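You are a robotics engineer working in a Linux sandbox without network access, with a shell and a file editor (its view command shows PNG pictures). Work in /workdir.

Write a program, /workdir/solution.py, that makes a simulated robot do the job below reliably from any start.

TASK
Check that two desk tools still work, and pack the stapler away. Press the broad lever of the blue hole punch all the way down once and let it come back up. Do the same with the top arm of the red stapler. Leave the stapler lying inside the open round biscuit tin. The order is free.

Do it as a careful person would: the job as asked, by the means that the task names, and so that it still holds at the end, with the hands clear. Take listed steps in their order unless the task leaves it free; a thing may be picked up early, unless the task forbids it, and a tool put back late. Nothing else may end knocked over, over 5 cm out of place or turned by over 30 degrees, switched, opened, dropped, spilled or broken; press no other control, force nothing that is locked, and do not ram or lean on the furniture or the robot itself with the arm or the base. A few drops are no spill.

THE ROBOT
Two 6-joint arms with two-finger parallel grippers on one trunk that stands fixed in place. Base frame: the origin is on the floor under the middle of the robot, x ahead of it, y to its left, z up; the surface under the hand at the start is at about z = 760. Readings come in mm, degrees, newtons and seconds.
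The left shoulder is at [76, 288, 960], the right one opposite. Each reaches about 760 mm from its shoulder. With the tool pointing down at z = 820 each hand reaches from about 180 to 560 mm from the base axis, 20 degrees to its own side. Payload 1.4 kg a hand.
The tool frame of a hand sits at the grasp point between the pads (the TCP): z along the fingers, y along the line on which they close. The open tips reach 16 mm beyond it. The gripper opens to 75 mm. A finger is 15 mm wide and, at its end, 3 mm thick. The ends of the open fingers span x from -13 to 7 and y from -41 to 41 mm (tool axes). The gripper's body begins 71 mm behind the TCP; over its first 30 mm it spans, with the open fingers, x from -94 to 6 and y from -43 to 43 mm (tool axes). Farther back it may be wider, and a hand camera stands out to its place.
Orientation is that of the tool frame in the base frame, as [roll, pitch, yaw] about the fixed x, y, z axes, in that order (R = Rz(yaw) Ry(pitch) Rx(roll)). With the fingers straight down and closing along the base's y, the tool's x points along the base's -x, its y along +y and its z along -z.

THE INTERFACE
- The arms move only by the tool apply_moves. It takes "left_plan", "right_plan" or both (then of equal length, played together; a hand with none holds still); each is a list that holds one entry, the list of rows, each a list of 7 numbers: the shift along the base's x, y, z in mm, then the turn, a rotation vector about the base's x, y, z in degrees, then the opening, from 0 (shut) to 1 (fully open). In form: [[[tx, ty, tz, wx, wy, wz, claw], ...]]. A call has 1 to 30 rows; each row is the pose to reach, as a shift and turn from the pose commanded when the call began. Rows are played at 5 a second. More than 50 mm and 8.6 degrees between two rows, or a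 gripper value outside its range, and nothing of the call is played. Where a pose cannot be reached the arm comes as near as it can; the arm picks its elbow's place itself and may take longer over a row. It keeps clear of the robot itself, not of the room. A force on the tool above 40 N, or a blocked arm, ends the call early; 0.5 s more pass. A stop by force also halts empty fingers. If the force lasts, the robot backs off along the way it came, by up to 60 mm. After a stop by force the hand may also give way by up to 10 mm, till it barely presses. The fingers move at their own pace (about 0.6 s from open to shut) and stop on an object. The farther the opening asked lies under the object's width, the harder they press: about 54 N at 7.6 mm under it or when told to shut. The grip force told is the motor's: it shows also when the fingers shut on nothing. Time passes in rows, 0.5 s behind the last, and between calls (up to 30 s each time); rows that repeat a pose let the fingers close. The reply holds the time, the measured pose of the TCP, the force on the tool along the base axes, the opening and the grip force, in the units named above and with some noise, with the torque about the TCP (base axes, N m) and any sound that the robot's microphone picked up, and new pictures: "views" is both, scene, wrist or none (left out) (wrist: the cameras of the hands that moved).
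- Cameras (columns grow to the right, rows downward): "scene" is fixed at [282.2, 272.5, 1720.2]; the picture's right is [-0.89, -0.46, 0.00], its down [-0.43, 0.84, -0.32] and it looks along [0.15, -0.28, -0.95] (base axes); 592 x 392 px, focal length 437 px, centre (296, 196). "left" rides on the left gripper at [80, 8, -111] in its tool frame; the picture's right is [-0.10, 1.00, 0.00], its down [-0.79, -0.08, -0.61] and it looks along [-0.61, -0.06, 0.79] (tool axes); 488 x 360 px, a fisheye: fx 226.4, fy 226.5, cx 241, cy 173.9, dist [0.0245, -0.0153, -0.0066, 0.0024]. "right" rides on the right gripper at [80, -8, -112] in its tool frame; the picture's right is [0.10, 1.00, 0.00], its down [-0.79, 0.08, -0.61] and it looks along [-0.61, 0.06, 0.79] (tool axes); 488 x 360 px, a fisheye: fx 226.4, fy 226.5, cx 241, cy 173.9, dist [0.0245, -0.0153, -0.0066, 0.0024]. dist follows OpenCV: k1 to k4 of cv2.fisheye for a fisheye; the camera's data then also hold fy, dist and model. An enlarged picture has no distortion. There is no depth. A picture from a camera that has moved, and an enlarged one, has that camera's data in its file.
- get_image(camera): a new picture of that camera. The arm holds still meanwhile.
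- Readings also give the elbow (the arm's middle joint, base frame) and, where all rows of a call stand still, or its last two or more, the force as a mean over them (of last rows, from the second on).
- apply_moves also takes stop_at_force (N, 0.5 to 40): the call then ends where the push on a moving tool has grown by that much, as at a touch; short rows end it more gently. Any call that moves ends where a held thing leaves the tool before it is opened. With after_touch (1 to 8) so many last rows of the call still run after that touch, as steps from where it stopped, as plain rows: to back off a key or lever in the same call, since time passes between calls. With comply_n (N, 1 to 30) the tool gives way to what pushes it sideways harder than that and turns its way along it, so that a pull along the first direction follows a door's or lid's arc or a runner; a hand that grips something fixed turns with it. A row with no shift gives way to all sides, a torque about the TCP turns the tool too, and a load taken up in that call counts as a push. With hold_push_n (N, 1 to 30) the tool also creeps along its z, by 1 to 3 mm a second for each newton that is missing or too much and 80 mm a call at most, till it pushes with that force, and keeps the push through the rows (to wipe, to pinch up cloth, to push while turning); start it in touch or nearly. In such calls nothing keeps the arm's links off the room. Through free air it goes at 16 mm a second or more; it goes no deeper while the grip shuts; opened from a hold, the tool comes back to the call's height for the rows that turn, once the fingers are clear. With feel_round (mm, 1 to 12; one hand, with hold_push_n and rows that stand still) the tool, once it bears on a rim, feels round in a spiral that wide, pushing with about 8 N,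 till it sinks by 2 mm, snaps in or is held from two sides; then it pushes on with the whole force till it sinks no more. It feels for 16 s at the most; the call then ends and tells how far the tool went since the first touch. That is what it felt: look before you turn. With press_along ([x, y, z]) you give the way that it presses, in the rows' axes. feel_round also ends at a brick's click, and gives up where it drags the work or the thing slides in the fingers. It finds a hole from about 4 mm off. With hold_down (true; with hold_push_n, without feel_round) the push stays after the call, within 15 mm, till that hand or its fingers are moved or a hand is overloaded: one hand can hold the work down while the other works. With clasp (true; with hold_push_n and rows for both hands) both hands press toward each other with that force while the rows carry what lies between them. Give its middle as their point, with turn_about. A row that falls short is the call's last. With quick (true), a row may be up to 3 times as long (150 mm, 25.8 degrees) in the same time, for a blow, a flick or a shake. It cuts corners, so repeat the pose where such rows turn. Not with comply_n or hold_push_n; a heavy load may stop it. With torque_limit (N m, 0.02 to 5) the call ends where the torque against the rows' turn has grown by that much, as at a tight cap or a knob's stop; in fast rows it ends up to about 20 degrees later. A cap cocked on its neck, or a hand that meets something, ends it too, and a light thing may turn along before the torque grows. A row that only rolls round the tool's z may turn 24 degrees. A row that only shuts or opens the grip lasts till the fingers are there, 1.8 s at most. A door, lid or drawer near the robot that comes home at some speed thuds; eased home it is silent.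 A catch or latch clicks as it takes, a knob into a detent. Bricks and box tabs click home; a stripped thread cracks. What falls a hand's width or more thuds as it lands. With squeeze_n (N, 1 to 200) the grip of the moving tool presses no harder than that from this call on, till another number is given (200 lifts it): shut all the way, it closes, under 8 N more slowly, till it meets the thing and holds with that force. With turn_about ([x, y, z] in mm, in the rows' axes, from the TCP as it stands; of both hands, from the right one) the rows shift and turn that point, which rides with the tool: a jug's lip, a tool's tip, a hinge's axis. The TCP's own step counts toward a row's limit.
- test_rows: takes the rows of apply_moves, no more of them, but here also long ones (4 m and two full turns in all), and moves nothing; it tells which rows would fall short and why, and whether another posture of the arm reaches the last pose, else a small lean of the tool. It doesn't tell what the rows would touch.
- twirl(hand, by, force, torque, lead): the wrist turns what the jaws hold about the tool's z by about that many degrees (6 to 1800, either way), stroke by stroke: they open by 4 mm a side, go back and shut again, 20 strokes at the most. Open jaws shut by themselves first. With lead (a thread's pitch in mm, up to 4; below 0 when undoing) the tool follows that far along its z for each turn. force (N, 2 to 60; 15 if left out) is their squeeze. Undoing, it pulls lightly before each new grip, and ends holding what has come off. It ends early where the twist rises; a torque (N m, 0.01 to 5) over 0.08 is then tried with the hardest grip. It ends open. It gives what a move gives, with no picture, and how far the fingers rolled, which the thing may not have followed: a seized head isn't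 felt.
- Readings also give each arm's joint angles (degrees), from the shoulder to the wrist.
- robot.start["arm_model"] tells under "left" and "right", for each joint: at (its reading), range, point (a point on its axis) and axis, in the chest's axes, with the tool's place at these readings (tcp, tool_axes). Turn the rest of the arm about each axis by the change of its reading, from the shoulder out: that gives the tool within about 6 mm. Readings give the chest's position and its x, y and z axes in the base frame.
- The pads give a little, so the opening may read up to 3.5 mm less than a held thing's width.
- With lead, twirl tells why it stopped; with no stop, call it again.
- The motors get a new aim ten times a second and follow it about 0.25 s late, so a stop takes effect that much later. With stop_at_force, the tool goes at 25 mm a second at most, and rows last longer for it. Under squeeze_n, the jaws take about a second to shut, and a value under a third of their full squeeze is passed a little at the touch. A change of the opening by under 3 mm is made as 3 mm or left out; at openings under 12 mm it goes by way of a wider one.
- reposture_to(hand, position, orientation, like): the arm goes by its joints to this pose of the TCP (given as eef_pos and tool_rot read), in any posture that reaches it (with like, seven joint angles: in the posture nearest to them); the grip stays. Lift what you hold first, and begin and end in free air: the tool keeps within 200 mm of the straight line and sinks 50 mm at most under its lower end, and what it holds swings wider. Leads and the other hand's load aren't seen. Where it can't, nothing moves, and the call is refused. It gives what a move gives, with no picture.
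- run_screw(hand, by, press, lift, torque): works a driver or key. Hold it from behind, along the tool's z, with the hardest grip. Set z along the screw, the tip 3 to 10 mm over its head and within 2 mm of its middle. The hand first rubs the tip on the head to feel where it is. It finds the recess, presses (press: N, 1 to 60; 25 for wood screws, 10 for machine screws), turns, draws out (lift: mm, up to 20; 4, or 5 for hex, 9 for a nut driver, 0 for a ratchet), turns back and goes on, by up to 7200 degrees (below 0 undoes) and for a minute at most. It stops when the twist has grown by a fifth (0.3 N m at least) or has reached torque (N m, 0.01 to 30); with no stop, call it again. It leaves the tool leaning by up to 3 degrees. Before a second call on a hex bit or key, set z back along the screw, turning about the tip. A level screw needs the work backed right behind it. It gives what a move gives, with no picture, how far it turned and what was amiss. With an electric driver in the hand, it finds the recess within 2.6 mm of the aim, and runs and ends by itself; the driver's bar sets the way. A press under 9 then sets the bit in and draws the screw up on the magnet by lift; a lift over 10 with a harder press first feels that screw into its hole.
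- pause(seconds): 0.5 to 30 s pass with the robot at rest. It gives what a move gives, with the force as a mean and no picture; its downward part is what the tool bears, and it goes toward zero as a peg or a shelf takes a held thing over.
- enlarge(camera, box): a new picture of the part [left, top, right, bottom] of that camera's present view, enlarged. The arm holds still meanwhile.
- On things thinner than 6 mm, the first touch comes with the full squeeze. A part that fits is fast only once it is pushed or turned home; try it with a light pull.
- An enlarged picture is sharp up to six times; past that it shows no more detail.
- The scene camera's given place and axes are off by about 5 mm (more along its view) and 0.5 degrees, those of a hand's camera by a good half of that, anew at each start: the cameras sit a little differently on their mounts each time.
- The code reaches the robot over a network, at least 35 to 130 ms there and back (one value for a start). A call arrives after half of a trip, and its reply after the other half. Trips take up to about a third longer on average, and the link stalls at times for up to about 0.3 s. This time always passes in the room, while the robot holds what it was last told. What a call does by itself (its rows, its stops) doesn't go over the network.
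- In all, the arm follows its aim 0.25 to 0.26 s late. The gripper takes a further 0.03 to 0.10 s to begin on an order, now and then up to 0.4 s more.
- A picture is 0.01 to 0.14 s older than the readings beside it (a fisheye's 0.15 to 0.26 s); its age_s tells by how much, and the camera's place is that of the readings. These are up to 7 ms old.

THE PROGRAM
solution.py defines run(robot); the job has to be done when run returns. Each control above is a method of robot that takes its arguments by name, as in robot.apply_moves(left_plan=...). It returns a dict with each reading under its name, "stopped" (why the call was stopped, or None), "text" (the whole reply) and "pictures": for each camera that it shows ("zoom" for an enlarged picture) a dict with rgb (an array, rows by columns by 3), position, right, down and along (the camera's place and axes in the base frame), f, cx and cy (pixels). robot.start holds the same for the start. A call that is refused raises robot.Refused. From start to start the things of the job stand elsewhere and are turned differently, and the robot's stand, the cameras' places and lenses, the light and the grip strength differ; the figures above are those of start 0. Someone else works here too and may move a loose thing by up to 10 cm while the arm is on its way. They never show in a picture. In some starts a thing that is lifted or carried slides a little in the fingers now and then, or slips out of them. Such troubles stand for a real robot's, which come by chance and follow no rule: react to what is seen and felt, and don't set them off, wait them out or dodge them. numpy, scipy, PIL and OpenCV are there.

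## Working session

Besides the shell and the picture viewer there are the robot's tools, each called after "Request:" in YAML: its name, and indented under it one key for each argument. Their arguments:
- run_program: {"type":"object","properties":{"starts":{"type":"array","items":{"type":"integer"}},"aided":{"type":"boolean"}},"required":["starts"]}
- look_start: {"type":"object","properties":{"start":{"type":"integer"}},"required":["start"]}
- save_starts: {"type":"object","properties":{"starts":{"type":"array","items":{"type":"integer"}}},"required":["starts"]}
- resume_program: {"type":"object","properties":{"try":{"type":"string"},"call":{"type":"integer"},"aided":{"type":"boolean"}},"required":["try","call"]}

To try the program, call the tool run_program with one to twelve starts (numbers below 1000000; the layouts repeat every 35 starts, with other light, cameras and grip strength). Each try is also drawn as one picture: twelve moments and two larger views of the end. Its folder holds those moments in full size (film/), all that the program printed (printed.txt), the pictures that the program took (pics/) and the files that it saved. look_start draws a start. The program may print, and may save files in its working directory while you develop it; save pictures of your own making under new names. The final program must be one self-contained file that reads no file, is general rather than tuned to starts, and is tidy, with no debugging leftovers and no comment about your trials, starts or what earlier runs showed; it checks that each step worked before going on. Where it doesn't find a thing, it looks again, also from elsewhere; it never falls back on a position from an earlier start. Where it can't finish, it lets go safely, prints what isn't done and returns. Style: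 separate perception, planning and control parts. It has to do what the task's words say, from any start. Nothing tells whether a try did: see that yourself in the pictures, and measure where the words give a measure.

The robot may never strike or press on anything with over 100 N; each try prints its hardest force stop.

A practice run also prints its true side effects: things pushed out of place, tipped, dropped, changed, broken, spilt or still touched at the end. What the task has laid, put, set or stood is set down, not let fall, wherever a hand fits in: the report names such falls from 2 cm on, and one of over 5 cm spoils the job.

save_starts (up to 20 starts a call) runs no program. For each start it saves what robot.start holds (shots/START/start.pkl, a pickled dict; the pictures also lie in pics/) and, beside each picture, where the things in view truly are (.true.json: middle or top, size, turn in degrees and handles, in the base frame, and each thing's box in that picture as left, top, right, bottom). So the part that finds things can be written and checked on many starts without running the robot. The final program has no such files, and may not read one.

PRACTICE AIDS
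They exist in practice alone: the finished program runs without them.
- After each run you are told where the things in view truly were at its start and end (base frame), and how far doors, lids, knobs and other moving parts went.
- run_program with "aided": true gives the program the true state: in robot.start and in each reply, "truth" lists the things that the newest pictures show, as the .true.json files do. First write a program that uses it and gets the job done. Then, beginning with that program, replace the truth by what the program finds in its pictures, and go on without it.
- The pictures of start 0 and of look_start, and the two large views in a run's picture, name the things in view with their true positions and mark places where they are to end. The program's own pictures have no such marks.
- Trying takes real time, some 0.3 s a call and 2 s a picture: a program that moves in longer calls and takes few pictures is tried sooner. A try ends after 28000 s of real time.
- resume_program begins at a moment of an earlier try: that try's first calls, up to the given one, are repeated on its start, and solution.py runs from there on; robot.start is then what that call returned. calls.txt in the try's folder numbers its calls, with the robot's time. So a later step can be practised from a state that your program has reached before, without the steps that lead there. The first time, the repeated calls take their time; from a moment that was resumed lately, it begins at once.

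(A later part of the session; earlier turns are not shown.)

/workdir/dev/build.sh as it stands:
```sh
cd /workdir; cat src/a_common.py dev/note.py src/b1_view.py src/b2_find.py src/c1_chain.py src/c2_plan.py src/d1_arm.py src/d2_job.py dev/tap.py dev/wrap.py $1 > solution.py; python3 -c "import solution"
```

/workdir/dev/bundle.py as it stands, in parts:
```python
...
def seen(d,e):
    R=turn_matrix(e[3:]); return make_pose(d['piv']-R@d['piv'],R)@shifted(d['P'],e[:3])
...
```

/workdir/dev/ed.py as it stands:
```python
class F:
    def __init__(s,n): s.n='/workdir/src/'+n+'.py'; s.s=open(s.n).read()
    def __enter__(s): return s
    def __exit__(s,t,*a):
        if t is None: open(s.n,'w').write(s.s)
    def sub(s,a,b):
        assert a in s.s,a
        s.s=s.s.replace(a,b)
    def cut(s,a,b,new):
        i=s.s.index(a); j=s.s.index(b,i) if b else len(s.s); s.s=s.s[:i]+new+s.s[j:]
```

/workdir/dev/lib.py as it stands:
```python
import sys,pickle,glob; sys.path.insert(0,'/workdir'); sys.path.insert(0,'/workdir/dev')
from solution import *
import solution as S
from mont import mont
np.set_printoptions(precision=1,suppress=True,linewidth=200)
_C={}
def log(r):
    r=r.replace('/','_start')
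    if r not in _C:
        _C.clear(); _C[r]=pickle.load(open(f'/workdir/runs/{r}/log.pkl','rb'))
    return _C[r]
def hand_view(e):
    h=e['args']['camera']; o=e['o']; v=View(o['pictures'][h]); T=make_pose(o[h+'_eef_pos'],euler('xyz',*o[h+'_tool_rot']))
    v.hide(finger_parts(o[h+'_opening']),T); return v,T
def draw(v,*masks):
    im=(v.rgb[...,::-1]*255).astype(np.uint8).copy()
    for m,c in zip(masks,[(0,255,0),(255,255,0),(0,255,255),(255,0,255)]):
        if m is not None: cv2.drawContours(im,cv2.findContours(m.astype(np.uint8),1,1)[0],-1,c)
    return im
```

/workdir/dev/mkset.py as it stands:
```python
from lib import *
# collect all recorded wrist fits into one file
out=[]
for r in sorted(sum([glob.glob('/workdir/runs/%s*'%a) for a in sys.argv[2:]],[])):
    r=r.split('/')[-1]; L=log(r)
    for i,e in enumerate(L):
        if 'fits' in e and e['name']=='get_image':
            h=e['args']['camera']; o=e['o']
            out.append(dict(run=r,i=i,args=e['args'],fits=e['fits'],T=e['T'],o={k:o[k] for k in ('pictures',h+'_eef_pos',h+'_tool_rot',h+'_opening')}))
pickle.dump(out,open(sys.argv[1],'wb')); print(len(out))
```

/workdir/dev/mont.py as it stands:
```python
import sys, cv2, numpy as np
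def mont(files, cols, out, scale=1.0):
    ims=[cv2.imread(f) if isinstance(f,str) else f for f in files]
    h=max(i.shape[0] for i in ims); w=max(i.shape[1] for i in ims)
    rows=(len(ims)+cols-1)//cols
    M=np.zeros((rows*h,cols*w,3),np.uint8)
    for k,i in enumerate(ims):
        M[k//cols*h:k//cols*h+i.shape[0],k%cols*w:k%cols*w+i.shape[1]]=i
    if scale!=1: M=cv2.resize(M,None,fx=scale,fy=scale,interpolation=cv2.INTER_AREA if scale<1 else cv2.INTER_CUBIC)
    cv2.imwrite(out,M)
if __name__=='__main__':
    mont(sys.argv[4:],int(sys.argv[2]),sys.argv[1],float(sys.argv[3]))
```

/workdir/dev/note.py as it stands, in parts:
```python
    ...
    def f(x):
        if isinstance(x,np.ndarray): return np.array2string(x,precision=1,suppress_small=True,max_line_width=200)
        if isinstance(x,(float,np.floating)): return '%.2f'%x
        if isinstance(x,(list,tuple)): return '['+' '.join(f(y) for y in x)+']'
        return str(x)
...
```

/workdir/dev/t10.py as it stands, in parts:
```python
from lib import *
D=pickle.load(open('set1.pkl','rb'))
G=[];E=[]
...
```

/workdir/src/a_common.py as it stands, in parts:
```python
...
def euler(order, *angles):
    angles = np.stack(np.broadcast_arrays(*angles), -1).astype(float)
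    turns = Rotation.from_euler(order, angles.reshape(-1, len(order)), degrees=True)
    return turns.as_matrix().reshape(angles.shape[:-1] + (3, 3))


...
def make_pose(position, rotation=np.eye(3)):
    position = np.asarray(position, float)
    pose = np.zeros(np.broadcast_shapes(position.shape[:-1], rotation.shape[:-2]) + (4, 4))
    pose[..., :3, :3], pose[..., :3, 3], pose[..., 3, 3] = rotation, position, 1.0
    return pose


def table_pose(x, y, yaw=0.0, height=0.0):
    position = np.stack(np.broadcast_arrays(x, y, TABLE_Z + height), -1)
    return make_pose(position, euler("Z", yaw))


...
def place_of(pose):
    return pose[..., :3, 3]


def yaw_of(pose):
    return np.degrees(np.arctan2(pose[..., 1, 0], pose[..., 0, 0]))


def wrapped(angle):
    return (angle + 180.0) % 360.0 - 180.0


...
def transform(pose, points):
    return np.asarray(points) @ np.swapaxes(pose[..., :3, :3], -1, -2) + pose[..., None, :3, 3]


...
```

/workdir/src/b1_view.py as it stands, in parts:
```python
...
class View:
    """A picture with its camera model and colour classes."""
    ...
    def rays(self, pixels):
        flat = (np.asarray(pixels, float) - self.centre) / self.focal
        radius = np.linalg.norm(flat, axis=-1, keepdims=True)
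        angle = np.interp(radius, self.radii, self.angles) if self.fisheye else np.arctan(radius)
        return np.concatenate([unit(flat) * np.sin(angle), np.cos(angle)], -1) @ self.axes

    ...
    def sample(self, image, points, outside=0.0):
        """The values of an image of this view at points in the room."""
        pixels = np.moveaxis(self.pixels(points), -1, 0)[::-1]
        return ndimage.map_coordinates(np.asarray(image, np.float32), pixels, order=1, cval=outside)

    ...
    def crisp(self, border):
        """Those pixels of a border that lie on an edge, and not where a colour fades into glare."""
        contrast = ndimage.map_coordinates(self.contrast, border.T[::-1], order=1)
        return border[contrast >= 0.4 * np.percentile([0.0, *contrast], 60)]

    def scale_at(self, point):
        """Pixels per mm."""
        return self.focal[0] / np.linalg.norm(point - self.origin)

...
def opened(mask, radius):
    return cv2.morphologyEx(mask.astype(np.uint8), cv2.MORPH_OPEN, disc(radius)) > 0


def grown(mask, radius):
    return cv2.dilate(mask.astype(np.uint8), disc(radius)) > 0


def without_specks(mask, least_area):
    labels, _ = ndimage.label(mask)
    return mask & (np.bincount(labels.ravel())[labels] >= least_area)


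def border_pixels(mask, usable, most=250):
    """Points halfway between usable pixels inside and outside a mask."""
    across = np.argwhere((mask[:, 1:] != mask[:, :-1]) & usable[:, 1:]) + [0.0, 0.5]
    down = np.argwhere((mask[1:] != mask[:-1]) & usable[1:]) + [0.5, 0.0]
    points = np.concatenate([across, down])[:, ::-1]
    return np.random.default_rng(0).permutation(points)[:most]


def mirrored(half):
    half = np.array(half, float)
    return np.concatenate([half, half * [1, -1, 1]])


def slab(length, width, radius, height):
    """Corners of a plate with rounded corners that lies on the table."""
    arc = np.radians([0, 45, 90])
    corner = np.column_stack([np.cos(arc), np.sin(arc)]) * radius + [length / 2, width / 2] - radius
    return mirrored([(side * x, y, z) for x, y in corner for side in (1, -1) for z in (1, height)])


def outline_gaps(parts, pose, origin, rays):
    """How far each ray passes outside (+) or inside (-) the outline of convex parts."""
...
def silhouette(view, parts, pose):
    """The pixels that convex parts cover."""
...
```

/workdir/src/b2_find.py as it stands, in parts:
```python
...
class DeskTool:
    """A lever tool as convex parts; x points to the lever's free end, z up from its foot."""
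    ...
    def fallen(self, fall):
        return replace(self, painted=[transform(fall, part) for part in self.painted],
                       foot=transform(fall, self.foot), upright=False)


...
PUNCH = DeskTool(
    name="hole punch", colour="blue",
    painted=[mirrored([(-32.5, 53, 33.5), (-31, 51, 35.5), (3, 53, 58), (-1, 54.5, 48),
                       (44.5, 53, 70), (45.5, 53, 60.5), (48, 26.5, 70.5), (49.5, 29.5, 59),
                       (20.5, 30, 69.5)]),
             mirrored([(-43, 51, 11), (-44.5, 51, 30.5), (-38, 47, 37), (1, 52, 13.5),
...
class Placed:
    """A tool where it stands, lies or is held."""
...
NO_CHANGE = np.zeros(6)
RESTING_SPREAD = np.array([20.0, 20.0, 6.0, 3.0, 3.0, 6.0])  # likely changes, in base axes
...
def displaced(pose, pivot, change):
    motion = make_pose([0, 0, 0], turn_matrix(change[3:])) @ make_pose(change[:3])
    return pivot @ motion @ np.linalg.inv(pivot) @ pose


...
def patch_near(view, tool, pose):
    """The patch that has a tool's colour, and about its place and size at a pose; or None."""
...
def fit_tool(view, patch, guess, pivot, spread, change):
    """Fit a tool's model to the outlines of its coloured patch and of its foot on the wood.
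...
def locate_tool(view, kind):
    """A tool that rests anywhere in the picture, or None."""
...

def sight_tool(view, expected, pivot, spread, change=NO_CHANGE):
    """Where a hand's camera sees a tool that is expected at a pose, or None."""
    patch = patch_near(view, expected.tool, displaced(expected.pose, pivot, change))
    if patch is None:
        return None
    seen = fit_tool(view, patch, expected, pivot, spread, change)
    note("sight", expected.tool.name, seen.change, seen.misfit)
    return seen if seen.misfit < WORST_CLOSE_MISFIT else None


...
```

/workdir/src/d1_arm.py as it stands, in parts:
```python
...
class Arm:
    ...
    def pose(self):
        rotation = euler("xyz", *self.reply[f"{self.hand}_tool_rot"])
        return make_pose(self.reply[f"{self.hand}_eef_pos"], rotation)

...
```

View /workdir/dev/m1.png

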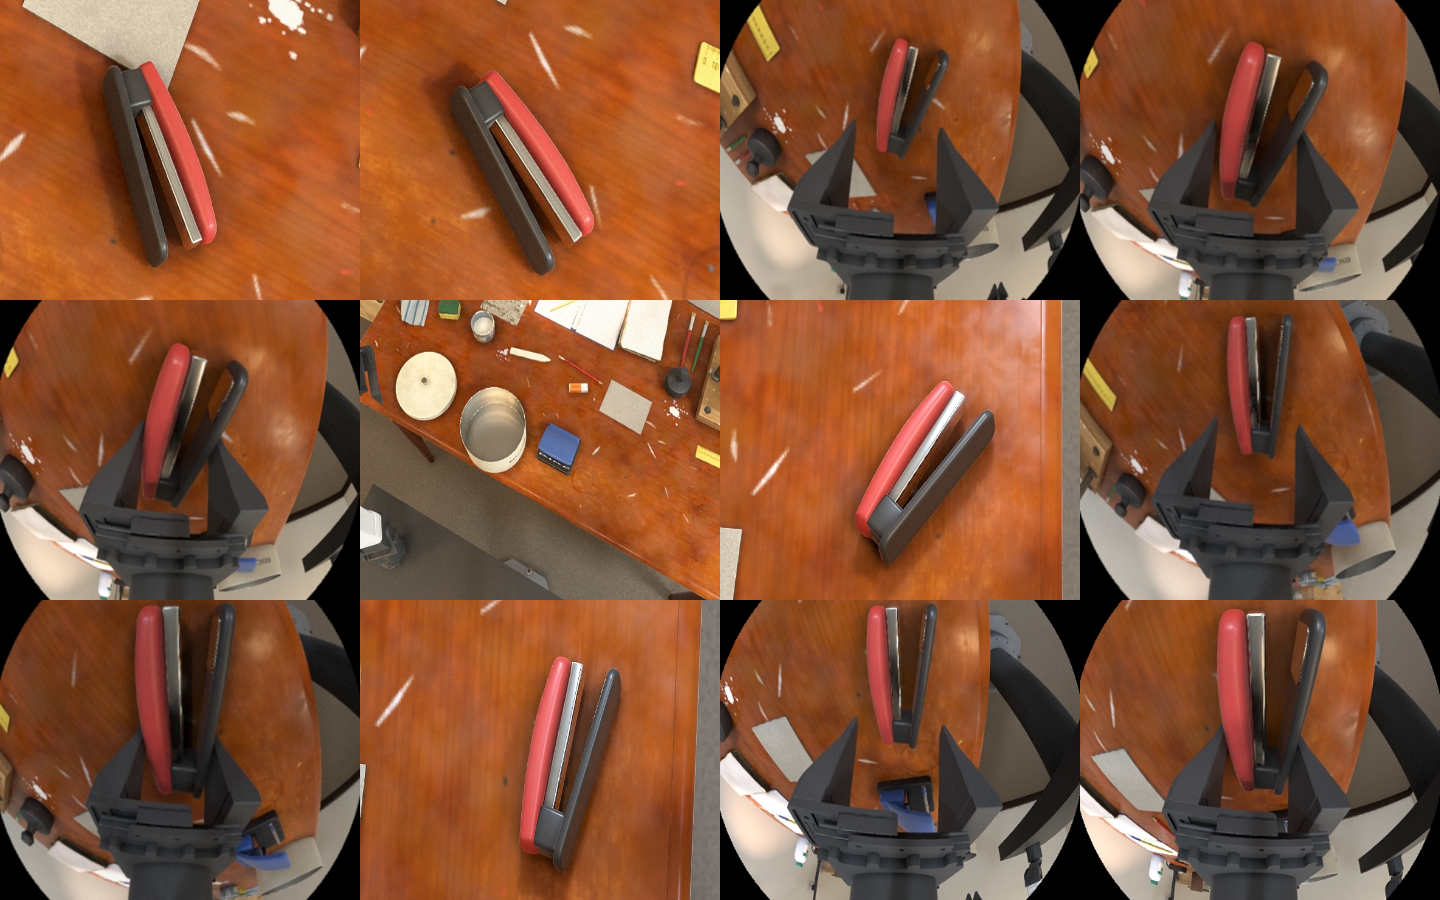

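```bash
cd /workdir/dev && python3 - <<'EOF'
from lib import *
L=log('012/44'); T=L[0]['T']; print(T['stapler']); print(T['stapler arm'])
ims=[]
for r,i in (('012/44',33),('012/42',88)):
    L=log(r); e=L[i]; v=View(e['o']['pictures']['zoom']); t=e['T']['stapler']; a=e['T']['stapler arm']; print(t,a['centre'])
    c=np.array(t['centre']); yaw=np.radians(t['yaw']); ex=np.array([np.cos(yaw),np.sin(yaw),0]); ez=np.cross(ex,[0,0,1]); ez*=np.sign(ez@(np.array(a['centre'])-c))
    X,Z=np.meshgrid(np.arange(-95,95,1/6),np.arange(75,-15,-1/6))
    P=c+X[...,None]*ex+(Z[...,None]-16)*ez+[0,0,15]
    im=np.stack([v.sample(p,P) for p in cv2.split(v.rgb)],-1)[...,::-1]; im=(im*255).astype(np.uint8).copy()
    for x in range(-90,91,10):
        for z in range(-10,71,10): cv2.circle(im,((x+95)*6,(75-z)*6),2 if x and z else 4,(0,255,0),-1)
    ims.append(im)
mont(ims,1,'m1.png',1)
EOF
```

```text
{'name': 'stapler', 'centre': [397.0, -260.0, 776.0], 'size': [150.0, 38.0, 32.0], 'yaw': 63.0, 'tilt': 0, 'foot_top_z': [760.0, 792.0]}
{'name': 'stapler arm', 'centre': [398.0, -259.0, 801.0], 'handles': [[379.0, -296.0, 816.0]], 'moves': 'turns', 'axis': [0.89, -0.45, 0.0], 'pivot': [424.0, -207.0, 784.0], 'now': -0.0, 'shut_open': [0.0, 9.0]}
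{'name': 'stapler', 'centre': [445.0, -278.0, 779.0], 'size': [150.0, 38.0, 32.0], 'yaw': 73.0, 'tilt': 91, 'foot_top_z': [759.0, 798.0]} [470.0, -284.0, 778.0]
{'name': 'stapler', 'centre': [513.0, -270.0, 779.0], 'size': [150.0, 38.0, 32.0], 'yaw': 53.0, 'tilt': 91, 'foot_top_z': [759.0, 798.0]} [533.0, -284.0, 778.0]
```

View /workdir/dev/m1.png

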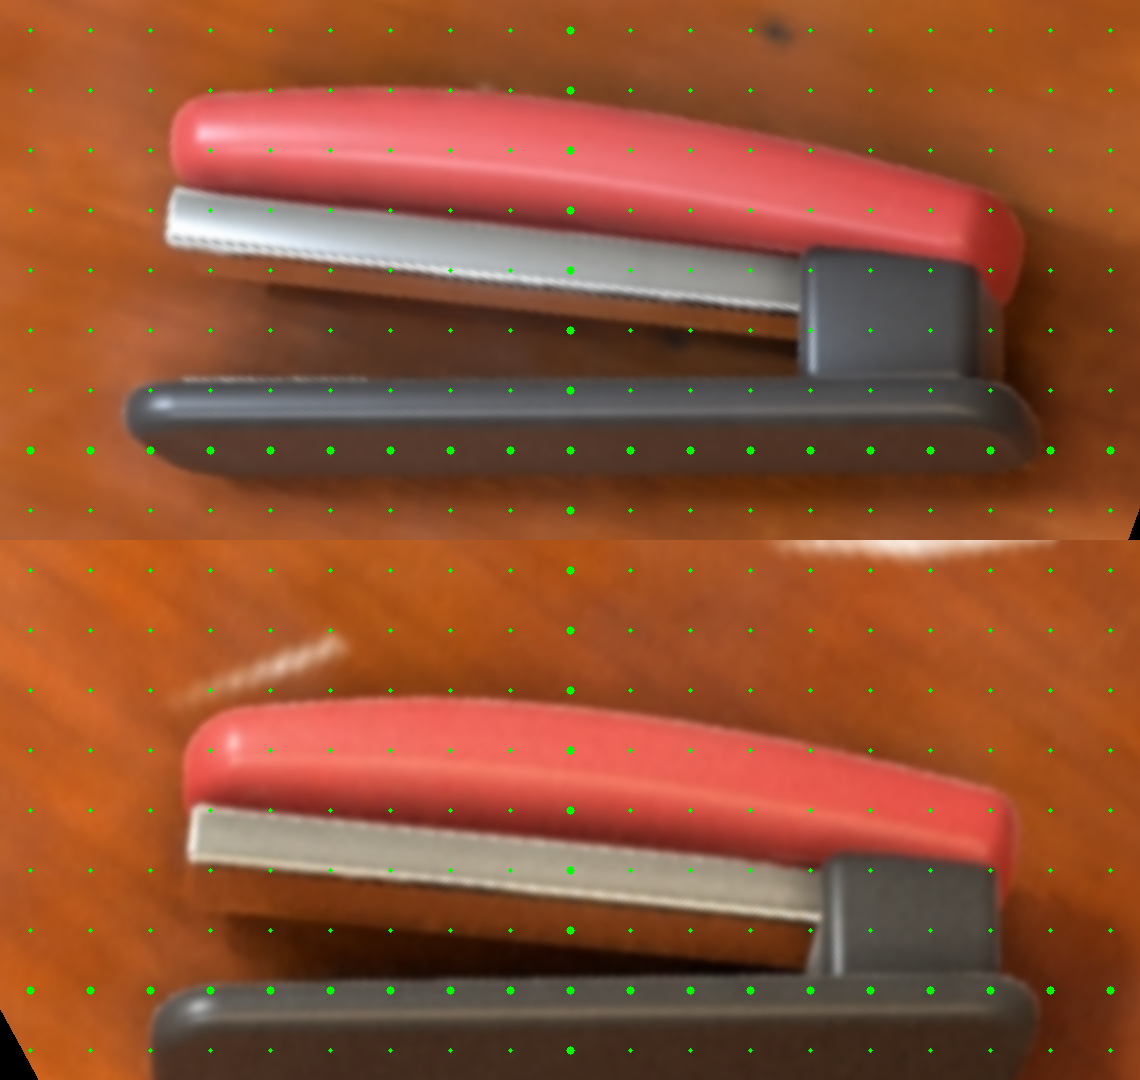

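```bash
cd /workdir/dev && python3 - <<'EOF'
from ed import F
with F('b2_find') as f:
    f.cut("    def fallen(self, fall):","PUNCH = DeskTool(",'''
STAPLER_BACK = mirrored([(-73, 9.5, 36), (-65, 11, 43), (0, 12, 55), (41.5, 11, 58.5), (61, 8.5, 58),
                         (68.5, 6, 54.5)])
STAPLER_FLANK = np.array([(-71.5, 11, 24.5), (-67, 17, 27.5), (-68, 17, 35), (-1, 18.5, 40),
                          (-2.5, 18, 49.5), (43.5, 18, 45), (39.5, 17.5, 52), (62.5, 16, 45),
                          (63, 15.5, 52.5), (69.5, 7.5, 45.5)])

STAPLER = DeskTool(
    name="stapler", colour="red", painted=[np.concatenate([STAPLER_BACK, mirrored(STAPLER_FLANK)])],
    foot=slab(150, 38, 9, 7), hinge=np.array([-59.0, 0.0, 24.0]), swing=9.0,
    press_point=np.array([46.0, 0.0, 57.0]))

''')
    f.cut("WAYS_TO_LIE = {","@dataclass\nclass Placed",'''
def toppled_stapler(side):
    """The stapler with one flank up; the other one is hidden."""
    fall = make_pose([0, 26 * side, 19], euler("X", 90 * side))
    painted = np.concatenate([STAPLER_BACK, STAPLER_FLANK * [1, side, 1]])
    return replace(STAPLER, painted=[transform(fall, painted)], upright=False,
                   foot=transform(fall, slab(150, 38, 9, 10)))


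WAYS_TO_LIE = {PUNCH: [PUNCH], STAPLER: [STAPLER, toppled_stapler(1), toppled_stapler(-1)]}


''')
EOF
sh build.sh
cat > t15.py <<'EOF'
from lib import *
ims=[]
_fit=S.fit_tool; rec=[]
def ft(*a):
    s=_fit(*a); rec.append((s,a[2].tool,a[1])); return s
S.fit_tool=ft
for r in ('012/42','012/43','012/44'):
    L=log(r); seen=set()
    for i,e in enumerate(L):
        t=e['T']['stapler']
        if e['name']=='enlarge' and L[i-1]['name']=='enlarge' and t['tilt']>45 and tuple(np.round(np.array(t['centre'])/20)) not in seen:
            seen.add(tuple(np.round(np.array(t['centre'])/20)))
            v=View(e['o']['pictures']['zoom']); rec.clear(); p=locate_tool(v,STAPLER)
            print(r,i,t['centre'],t['yaw'],p and np.r_[p.pose[:2,3],wrapped(yaw_of(p.pose)+180)],[round(x[0].misfit,2) for x in rec])
            s,tool,patch=min(rec,key=lambda x:x[0].misfit)
            ims.append(cv2.resize(draw(v,patch,silhouette(v,tool.painted,s.pose),silhouette(v,[tool.foot],s.pose),opened(v.masks['wood'],1)),(380,380)))
mont(ims,4,'m1.png',1)
EOF
python3 t15.py
```

```text
012/42 32 [573.0, -225.0, 779.0] 37.0 [ 574.2 -226.7   34.7] [np.float64(3.22), np.float64(2.49), np.float64(1.51), np.float64(2.48), np.float64(2.43), np.float64(1.32)]
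012/42 63 [513.0, -270.0, 779.0] 53.0 [ 516.  -270.9   50. ] [np.float64(3.14), np.float64(2.58), np.float64(1.56), np.float64(2.47), np.float64(2.77), np.float64(1.4)]
012/43 32 [464.0, -310.0, 779.0] 49.0 [ 477.7 -314.8   46.6] [np.float64(2.61), np.float64(2.64), np.float64(1.65), np.float64(2.4), np.float64(2.39), np.float64(1.26)]
012/43 87 [474.0, -232.0, 779.0] -87.0 [ 471.1 -228.   -88.3] [np.float64(2.02), np.float64(2.32), np.float64(1.38), np.float64(1.28), np.float64(1.17), np.float64(1.37)]
012/43 182 [470.0, 184.0, 783.0] -131.0 [470.8 196.6  64.5] [np.float64(2.8), np.float64(2.79), np.float64(1.64), np.float64(0.61), np.float64(0.61), np.float64(1.75)]
012/44 33 [445.0, -278.0, 779.0] 73.0 [ 457.8 -284.4   70.8] [np.float64(1.85), np.float64(1.9), np.float64(1.45), np.float64(1.68), np.float64(1.96), np.float64(1.3)]
012/44 71 [526.0, -325.0, 779.0] -98.0 [ 518.4 -325.2  -98.5] [np.float64(2.6), np.float64(2.77), np.float64(2.25), np.float64(1.43), np.float64(1.2), np.float64(2.2)]
012/44 169 [423.0, 207.0, 783.0] -120.0 [413.5 212.8  75.4] [np.float64(2.2), np.float64(2.3), np.float64(1.54), np.float64(0.61), np.float64(0.68), np.float64(1.61)]
```

View /workdir/dev/m1.png

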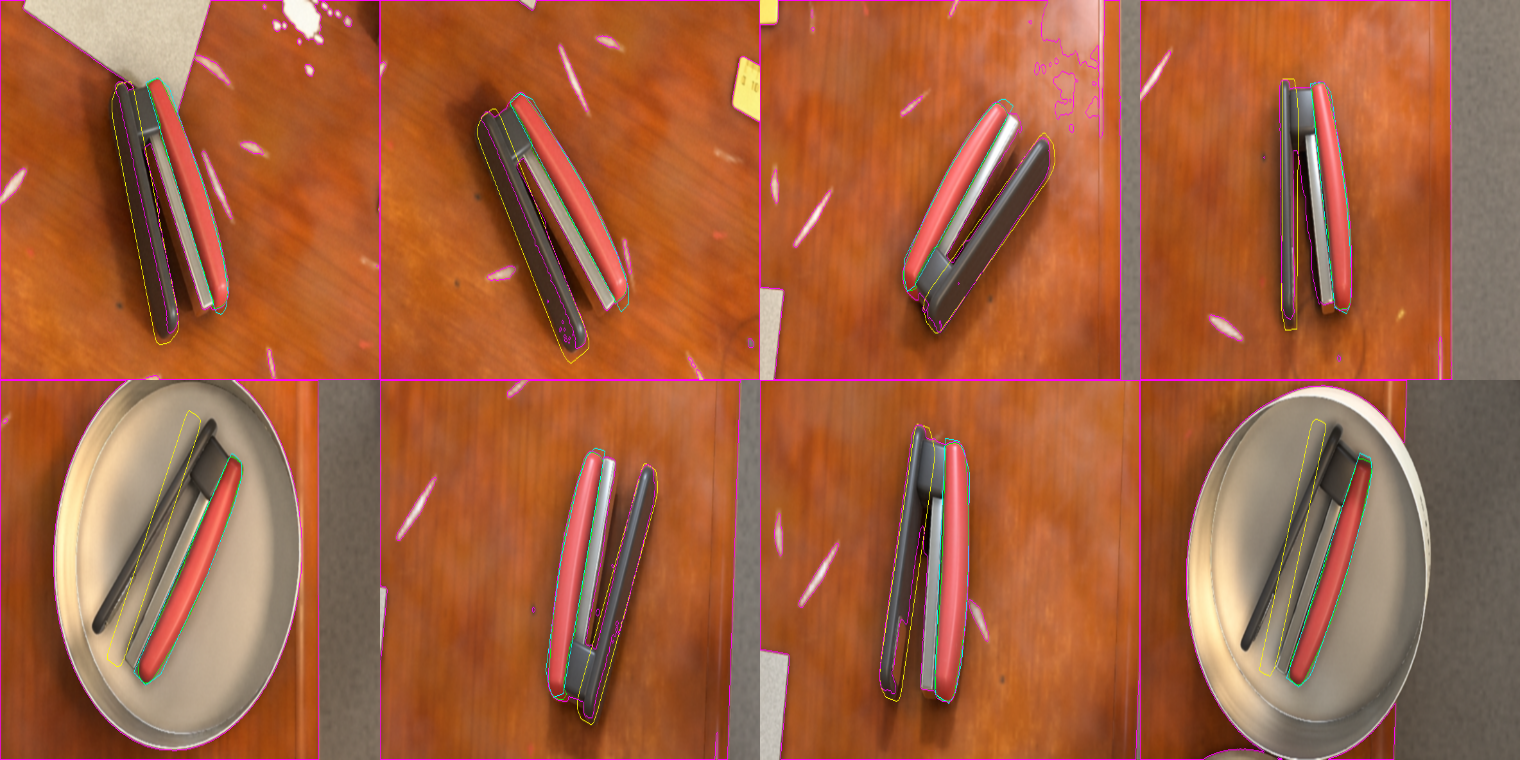

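```bash
cd /workdir/dev && python3 - <<'EOF'
from ed import F
with F('b2_find') as f:
    f.cut("def toppled_stapler","WAYS_TO_LIE",'''def toppled_stapler(side):
    """The stapler with one flank up; the other one is hidden, as is what lies behind the hinge."""
    fall = make_pose([0, 26 * side, 19], euler("X", 90 * side))
    flank = np.maximum(STAPLER_FLANK * [1, side, 1], [-np.inf, -np.inf, 33.0])
    return replace(STAPLER, painted=[transform(fall, np.concatenate([STAPLER_BACK, flank]))],
                   foot=transform(fall, STAPLER.foot), upright=False)


''')
EOF
sh build.sh; python3 t15.py | sed 's/np.float64//g'; grep -h "locate stapler" ../runs/011*/notes.txt | awk '{printf "%s ",$4; if(NR%6==0) print ""}' | head -20
```

```text
012/42 32 [573.0, -225.0, 779.0] 37.0 None [(3.22), (2.49), (1.75), (2.39), (2.34), (1.76)]
012/42 63 [513.0, -270.0, 779.0] 53.0 None [(3.14), (2.58), (1.79), (2.42), (2.37), (1.71)]
012/43 32 [464.0, -310.0, 779.0] 49.0 [ 479.7 -313.    48.3] [(2.61), (2.64), (1.96), (2.25), (1.86), (1.16)]
012/43 87 [474.0, -232.0, 779.0] -87.0 [ 471.7 -228.5  -87.7] [(2.02), (2.32), (2.06), (1.73), (1.4), (2.02)]
012/43 182 [470.0, 184.0, 783.0] -131.0 [ 471.   193.7 -129.8] [(2.8), (2.79), (2.33), (1.14), (0.96), (2.16)]
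012/44 33 [445.0, -278.0, 779.0] 73.0 [ 496.  -297.2 -109.1] [(1.85), (1.9), (1.98), (1.49), (1.37), (1.81)]
012/44 71 [526.0, -325.0, 779.0] -98.0 [ 518.8 -325.6  -97.9] [(2.6), (2.77), (2.45), (1.38), (1.0), (2.26)]
012/44 169 [423.0, 207.0, 783.0] -120.0 [ 415.2  210.3 -118.4] [(2.2), (2.3), (2.24), (1.3), (1.28), (2.03)]
1.37 0.45 2.14 2.12 2.20 2.48 
1.39 0.45 2.23 2.02 2.20 2.48 
1.35 0.44 2.16 2.19 2.22 2.49 
1.47 0.31 2.89 2.64 2.40 2.96 
0.77 0.27 2.35 2.94 2.41 2.24 
0.46 0.92 2.83 1.97 2.14 2.99 
0.47 1.07 2.45 1.93 2.11 2.33 
0.26 0.88 3.11 2.08 2.41 2.83 
0.26 0.88 3.02 2.18 3.00 2.82 
0.29 0.70 3.06 2.51 2.92 2.39 
0.23 0.47 2.18 2.31 2.28 2.21 
0.42 1.31 2.92 2.07 2.60 2.43 
0.35 1.34 2.94 2.82 2.62 2.36 
0.35 1.35 2.63 2.12 2.72 2.40 
0.49 1.26 2.19 2.64 2.67 2.42 
0.50 1.30 2.17 2.31 2.50 2.36 
0.34 0.78 2.80 2.57 2.44 3.00 
0.46 1.28 2.10 2.71 2.55 2.28 
0.47 1.27 2.08 2.79 3.28 2.27 
0.27 1.05 1.99 2.31 2.36 2.34 
```

```bash
cd /workdir/dev && cat > bundle2.py <<'EOF'
from lib import *
from scipy.sparse import lil_matrix
# shape of the toppled stapler, in the upright frame with the visible flank at +y
def shape(p):
    return p[:-4].reshape(-1,3), slab(p[-4],38,p[-3],p[-2])+[0,0,p[-1]]
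p0=np.r_[np.array([(-72,10,30),(-70,15,38),(-64,12,43),(-64,-11,43),(0,13,55),(0,-12,55),(38,12,58.5),(38,-11,58.5),(61,10,58),(61,-8,58),(68,10,52),(67,10,45),(60,16,46),(-66,17,31)],float).ravel(),150,9,10,0]
def tool_of(p,side):
    fall=make_pose([0,26*side,19],euler('X',90*side)); a,b=shape(p)
    return replace(STAPLER,painted=[transform(fall,a*[1,side,1])],foot=transform(fall,b),upright=False)
obs=[]
for r in ('012/42','012/43','012/44'):
    L=log(r); seen=set()
    for i,e in enumerate(L):
        t=e['T']['stapler']
        if t['tilt']<85 or t['centre'][2]>780: continue
        c=np.array(t['centre']); pose=table_pose(c[0],c[1],t['yaw']+180); side=-np.sign((np.array(e['T']['stapler arm']['centre'])-c)@pose[:3,1]); pose=pose@make_pose([0,-10*side,0])
        if e['name']=='enlarge' and L[i-1]['name']=='enlarge':
            k=tuple(np.round(c/20))
            if k in seen: continue
            seen.add(k); v=View(e['o']['pictures']['zoom']); sp=np.array([20,20,10,.6,.6,3]); piv=pose
        elif 'fits' in e and e['fits'][0][0]=='sight_tool':
            v,T=hand_view(e); sp=RESTING_SPREAD; piv=make_pose(place_of(T))
        else: continue
        tool=tool_of(p0,side); patch=patch_near(v,tool,pose)
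        if patch is None: continue
        s=fit_tool(v,patch,Placed(tool,pose),piv,sp,NO_CHANGE); sc=v.scale_at(c)
        around=grown(silhouette(v,[tool.foot],s.pose),7*sc)&~grown(patch,2+sc); wood=without_specks(opened(v.masks['wood'],1),(25*sc)**2)
        obs.append((v.origin,v.rays(v.crisp(border_pixels(patch,~v.hidden))),v.rays(border_pixels(wood,around&~v.hidden,most=120)),pose,piv,sp,side,s.change,3.0 if not v.fisheye else 1.0))
print(len(obs))
n=len(p0)
def res(x):
    tools={s:tool_of(x[:n],s) for s in (1,-1)}; out=[(x[:n]-p0)/0.7]
    for k,(o,a,b,pose,piv,sp,side,_,w) in enumerate(obs):
        ch=x[n+6*k:n+6*k+6]; P=displaced(pose,piv,ch); t=tools[side]
        g=np.r_[outline_gaps(t.painted,P,o,a),outline_gaps([t.foot],P,o,b)]
        out.append(np.r_[0.5*np.sqrt(w)*np.sign(g)*np.sqrt(np.log1p(g**2)),ch/sp*2*w])
    return out
x0=np.r_[p0,np.concatenate([o[7] for o in obs])]; R=res(x0); Sp=lil_matrix((sum(map(len,R)),len(x0))); Sp[:,:n]=1; a=len(R[0])
for k,r in enumerate(R[1:]): Sp[a:a+len(r),n+6*k:n+6*k+6]=1; a+=len(r)
f=least_squares(lambda x:np.concatenate(res(x)),x0,jac_sparsity=Sp,max_nfev=25)
print((np.concatenate(R)**2).sum()/2,f.cost); print([tuple(q) for q in (np.round(shape(f.x[:n])[0]*2)/2).tolist()],f.x[n-4:n])
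EOF
time python3 bundle2.py
```

```text
35
3234.298104373156 1702.6185402352698
[(-74.5, 7.5, 27.0), (-70.0, 13.5, 38.5), (-63.0, 10.5, 43.5), (-64.0, -11.0, 42.0), (-1.0, 11.0, 57.0), (-0.5, -12.0, 57.0), (37.5, 10.5, 59.0), (38.0, -10.5, 58.5), (61.5, 9.5, 58.0), (62.5, -8.5, 57.5), (68.5, 10.0, 53.0), (67.0, 7.0, 43.0), (60.0, 16.5, 46.0), (-65.5, 16.5, 29.0)] [147.6  10.2   6.9   0.7]
real	0m21.475s
user	0m25.872s
sys	0m0.165s
```

```bash
cd /workdir/dev && python3 mkset.py set1.pkl 009 010 011 && cat > bundle3.py <<'EOF'
from lib import *
from scipy.sparse import lil_matrix
src=open('bundle2.py').read(); exec(src[:src.index('n=len(p0)')])
B=[(-64,11,43),(-35,11,51),(-1,11.5,56.5),(38,10.5,59),(62,9,58)]
U=[(-72,10,25),(-73,9.5,36),(-67,17,27.5),(-68,16.5,36),(-30,18,44),(-1,18.5,40),(5,17.5,51),(43.5,18,45),(39.5,17.5,52),(62.5,16,45),(63,15.5,52.5),(69.5,7.5,45.5),(68.5,6,54.5)]
Tp=[(-74.5,7.5,27),(-70,13.5,38.5),(68.5,10,53),(67,7,43),(60,16.5,46),(-65.5,16.5,29)]
p0=np.r_[np.ravel(B+U+Tp),9,7]
def tool_of(p,side):
    P=p[:-2].reshape(-1,3); b,u,t=P[:len(B)],P[len(B):len(B)+len(U)],P[len(B)+len(U):]; foot=slab(150,38,*p[-2:])
    if side==0: return replace(STAPLER,painted=[mirrored(np.r_[b,u])],foot=foot)
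    fall=make_pose([0,26*side,19],euler('X',90*side))
    return replace(STAPLER,painted=[transform(fall,np.r_[mirrored(b),t*[1,side,1]])],foot=transform(fall,foot),upright=False)
D=pickle.load(open('set1.pkl','rb')); k=0
def add(v,pose,piv,sp,w):
    tool=tool_of(p0,0); patch=patch_near(v,tool,pose)
    if patch is None: return
    s=fit_tool(v,patch,Placed(tool,pose),piv,sp,NO_CHANGE); sc=v.scale_at(place_of(s.pose))
    if s.misfit>1.5 or abs(s.change).max()>35: return
    around=grown(silhouette(v,[tool.foot],s.pose),7*sc)&~grown(patch,2+sc); wood=without_specks(opened(v.masks['wood'],1),(25*sc)**2)
    obs.append((v.origin,v.rays(v.crisp(border_pixels(patch,~v.hidden))),v.rays(border_pixels(wood,around&~v.hidden,most=120)),pose,piv,sp,0,s.change,w))
for e in D:
    n,a=e['fits'][0]
    if n=='sight_tool' and a[0][0]=='stapler' and a[2][0]>10:
        k+=1
        if k%2: add(hand_view(e)[0],a[0][2],a[1],RESTING_SPREAD,1.0)
for r in sorted(glob.glob('/workdir/runs/011*')):
    L=log(r.split('/')[-1]); e=[e for e in L if e['name']=='enlarge'][1]; t=e['T']['stapler']; pose=table_pose(*t['centre'][:2],t['yaw']+180)
    add(View(e['o']['pictures']['zoom']),pose,pose,np.array([20,20,10,.6,.6,3]),3.0)
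print(len(obs))
exec(src[src.index('n=len(p0)'):src.index('print((np.conc')].replace('(1,-1)','(1,0,-1)').replace('/0.7','/0.5'))
print((np.concatenate(R)**2).sum()/2,f.cost); P=(np.round(f.x[:n-2].reshape(-1,3)*2)/2).tolist()
for a in (P[:len(B)],P[len(B):len(B)+len(U)],P[len(B)+len(U):]): print([tuple(q) for q in a])
print(f.x[n-2:n])
EOF
time python3 bundle3.py
```

```text
507
35
157
6015.266224254784 3374.811539670518
[(-64.5, 10.5, 42.0), (-34.5, 10.0, 49.5), (-0.5, 10.5, 56.0), (37.5, 9.5, 58.5), (62.5, 9.0, 57.5)]
[(-71.5, 9.0, 26.5), (-72.0, 9.0, 37.0), (-67.0, 17.0, 29.0), (-68.0, 16.5, 35.5), (-30.0, 17.5, 43.0), (-1.0, 18.5, 41.0), (5.5, 17.5, 50.5), (43.5, 17.5, 45.5), (39.0, 18.0, 51.0), (63.5, 15.0, 46.0), (62.0, 15.5, 52.0), (68.5, 7.0, 45.0), (68.0, 6.0, 54.0)]
[(-75.5, 7.0, 26.0), (-70.0, 13.0, 38.5), (68.5, 10.0, 53.0), (67.5, 6.0, 42.5), (60.0, 16.5, 46.0), (-65.5, 16.5, 29.5)]
[11.   6.4]
real	1m59.396s
user	2m11.668s
sys	0m1.274s
```

```bash
cd /workdir/dev && cat > t11.py <<'EOF'
from lib import *
D=pickle.load(open('set1.pkl','rb')); np.set_printoptions(precision=2)
R=[];prev=None
for e in D:
    n,args=e['fits'][0]
    if n!='sight_tool' or args[0][0]!='stapler' or args[2][0]<10: continue
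    v,T=hand_view(e)
    s=sight_tool(v,Placed(STAPLER,args[0][2]),args[1],RESTING_SPREAD,args[3])
    if s is None: print('none rest',e['run'],e['i']); prev=None; continue
    if args[3].any() and prev is not None and abs(s.change-prev).max()<30: R.append(np.r_[np.abs(s.change-prev),s.misfit])
    prev=s.change
print(len(R),np.mean(R,0)); print(np.percentile(R,[50,90,98,100],axis=0))
EOF
python3 t11.py; python3 - <<'EOF'
from ed import F
with F('b2_find') as f:
    f.cut("STAPLER_BACK = ","PUNCH = DeskTool(",'''STAPLER_BACK = mirrored([(-64.5, 10.5, 42), (-0.5, 10.5, 56), (37.5, 9.5, 58.5), (62.5, 9, 57.5)])
STAPLER_FLANKS = mirrored([
    (-71.5, 9, 26.5), (-72, 9, 37), (-67, 17, 29), (-68, 16.5, 35.5), (-1, 18.5, 41), (5.5, 17.5, 50.5),
    (43.5, 17.5, 45.5), (39, 18, 51), (63.5, 15, 46), (62, 15.5, 52), (68.5, 7, 45), (68, 6, 54)])

STAPLER = DeskTool(
    name="stapler", colour="red", painted=[np.concatenate([STAPLER_BACK, STAPLER_FLANKS])],
    foot=slab(150, 38, 11, 6.5), hinge=np.array([-59.0, 0.0, 24.0]), swing=9.0,
    press_point=np.array([46.0, 0.0, 57.0]))

''')
    f.cut("def toppled_stapler","WAYS_TO_LIE",'''def toppled_stapler(side):
    """What shows of the stapler when it lies on its side."""
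    fall = make_pose([0, 26 * side, 19], euler("X", 90 * side))
    flank = np.array([(-75.5, 7, 26), (-70, 13, 38.5), (-65.5, 16.5, 29.5), (60, 16.5, 46),
                      (67.5, 6, 42.5), (68.5, 10, 53)]) * [1, side, 1]
    return replace(STAPLER, painted=[transform(fall, np.concatenate([STAPLER_BACK, flank]))],
                   foot=transform(fall, STAPLER.foot), upright=False)


''')
EOF
sh build.sh; python3 t11.py;  python3 t15.py | sed 's/np.float64//g'
```

```text
none rest 009_start16 41
none rest 010_start37 49
none rest 010_start39 106
none rest 011_start16 45
159 [1.11 1.37 1.11 0.98 0.91 0.38 0.52]
[[0.68 1.03 0.64 0.51 0.43 0.24 0.46]
 [2.2  2.76 2.39 2.55 1.98 0.91 0.97]
 [5.62 5.5  6.92 4.79 6.06 1.5  1.21]
 [8.14 8.61 9.3  7.68 7.01 3.02 1.4 ]]
none rest 009_start16 41
none rest 010_start37 49
none rest 010_start39 106
none rest 011_start16 45
159 [1.11 1.49 0.95 0.65 0.85 0.35 0.48]
[[ 0.69  1.    0.54  0.43  0.4   0.25  0.41]
 [ 2.4   3.51  2.01  1.35  1.85  0.63  0.91]
 [ 6.15  7.37  6.81  3.81  6.15  2.    1.09]
 [ 8.93 10.29  8.3   4.74  7.77  2.86  1.21]]
012/42 32 [573.0, -225.0, 779.0] 37.0 [ 575.3 -227.5   35.9] [(3.23), (2.54), (1.59), (2.38), (2.39), (1.27)]
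012/42 63 [513.0, -270.0, 779.0] 53.0 [ 518.7 -269.6   51.6] [(3.17), (3.02), (1.58), (2.45), (2.35), (1.21)]
012/43 32 [464.0, -310.0, 779.0] 49.0 [ 480.3 -312.8   48.1] [(2.56), (2.51), (1.64), (2.37), (2.25), (0.57)]
012/43 87 [474.0, -232.0, 779.0] -87.0 [ 471.3 -228.   -87.3] [(2.01), (2.16), (1.39), (1.15), (0.7), (1.63)]
012/43 182 [470.0, 184.0, 783.0] -131.0 [ 470.8  195.9 -130.8] [(2.79), (2.74), (1.79), (0.76), (0.49), (1.88)]
012/44 33 [445.0, -278.0, 779.0] 73.0 [ 458.2 -282.9   72.3] [(1.91), (1.88), (1.53), (1.83), (1.67), (0.85)]
012/44 71 [526.0, -325.0, 779.0] -98.0 [ 518.5 -324.8  -98. ] [(2.57), (2.69), (2.0), (1.39), (0.88), (2.2)]
012/44 169 [423.0, 207.0, 783.0] -120.0 [ 413.6  212.6 -120. ] [(2.21), (2.36), (1.69), (0.79), (0.45), (1.78)]
```

```bash
cd /workdir/dev && cat > t16.py <<'EOF'
from lib import *
D=pickle.load(open('set1.pkl','rb'))
prev=None; ims=[]
for e in D:
    n,args=e['fits'][0]
    if n!='sight_tool' or args[0][0]!='stapler' or args[2][0]<10: continue
    v,T=hand_view(e)
    s=sight_tool(v,Placed(STAPLER,args[0][2]),args[1],RESTING_SPREAD,args[3])
    if s is None: prev=None; continue
    im=draw(v,patch_near(v,STAPLER,s.pose),silhouette(v,STAPLER.painted,s.pose),silhouette(v,[STAPLER.foot],s.pose))[:230,130:370]
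    k=k+1 if args[3].any() else 0
    if k and prev is not None and 4.5<abs(s.change-prev[0]).max()<30: print(e['run'],e['i'],k,prev[0],s.change); ims+=[prev[1],im]
    prev=s.change,im
mont(ims[:24],6,'m1.png',1.05)
EOF
python3 t16.py
```

```text
009_start13 113 1 [-11.4   1.2   9.2   0.2  -3.7   1.4] [-7.3  0.   9.2  0.4  0.9  1. ]
009_start14 47 2 [ 7.7  1.2  0.2  1.5 -0.  -1.3] [10.6  2.2  1.1  0.4  5.7 -2.4]
009_start14 58 3 [10.6  2.2  1.1  0.4  5.7 -2.4] [ 7.8  0.9  1.1  1.5  0.  -1.4]
009_start15 116 1 [-20.3  -4.1   3.    2.5  -4.8  -0.3] [-13.   -4.5   0.8   3.1   2.   -0.8]
010_start15 87 1 [-22.3  -1.7  -0.5  -4.5  -3.    0.8] [-18.4  -8.2  -1.1   0.2  -0.7  -0. ]
010_start15 127 1 [-18.9   3.8   1.8   0.2  -2.9  -0.3] [-13.5  -5.2   0.    2.8   2.3  -1.3]
010_start16 111 1 [-10.  -12.2   6.7   2.1  -3.2   0. ] [-16.2 -12.4   5.7   2.   -9.6   0.9]
010_start16 119 2 [-16.2 -12.4   5.7   2.   -9.6   0.9] [ -7.3 -10.8   3.    2.5  -1.8   0.1]
010_start17 107 1 [14.3  9.1 -6.4  1.9  0.7 -1.2] [16.7  3.9  1.4  0.6 -1.8  1.6]
010_start17 165 1 [15.   7.1 -6.9  3.2  0.6 -1.1] [16.   3.3  1.   1.4 -1.6  0.9]
010_start17 170 2 [16.   3.3  1.   1.4 -1.6  0.9] [13.8 -0.7 -4.3  6.1 -0.2 -1.8]
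010_start17 257 1 [12.8  7.5 -7.2  3.  -0.  -1.5] [14.4  3.   1.1  1.  -1.7 -0.8]
010_start17 263 2 [14.4  3.   1.1  1.  -1.7 -0.8] [13.5 -0.7 -2.   5.6 -0.4 -2.1]
010_start18 46 2 [ -2.8 -11.4   2.7  -4.   -1.3  -3.8] [ -2.  -18.1   3.   -2.5  -0.4  -3.7]
010_start18 57 3 [ -2.  -18.1   3.   -2.5  -0.4  -3.7] [ -3.7 -11.2   3.5  -3.6  -1.5  -3.7]
010_start19 47 2 [-1.5  9.1  1.8 -1.9 -1.2  1.1] [ 0.2  1.2  1.3 -1.2 -0.3  1.1]
010_start19 58 3 [ 0.2  1.2  1.3 -1.2 -0.3  1.1] [-0.9  8.7  1.8 -1.8 -0.8  0.7]
010_start39 164 1 [-3.2 16.4  1.   1.3 -0.7  2.1] [ 2.5 12.2  1.   3.1  2.9  1.9]
011_start15 112 1 [-21.4   5.4   2.5  -0.3  -5.1  -0. ] [-14.3  -4.9   0.3   3.6   1.2  -0.7]
011_start17 114 1 [13.8  2.  -5.4  2.2 -0.5 -1.1] [16.5  2.8  1.7  1.5 -1.8  1.6]
```

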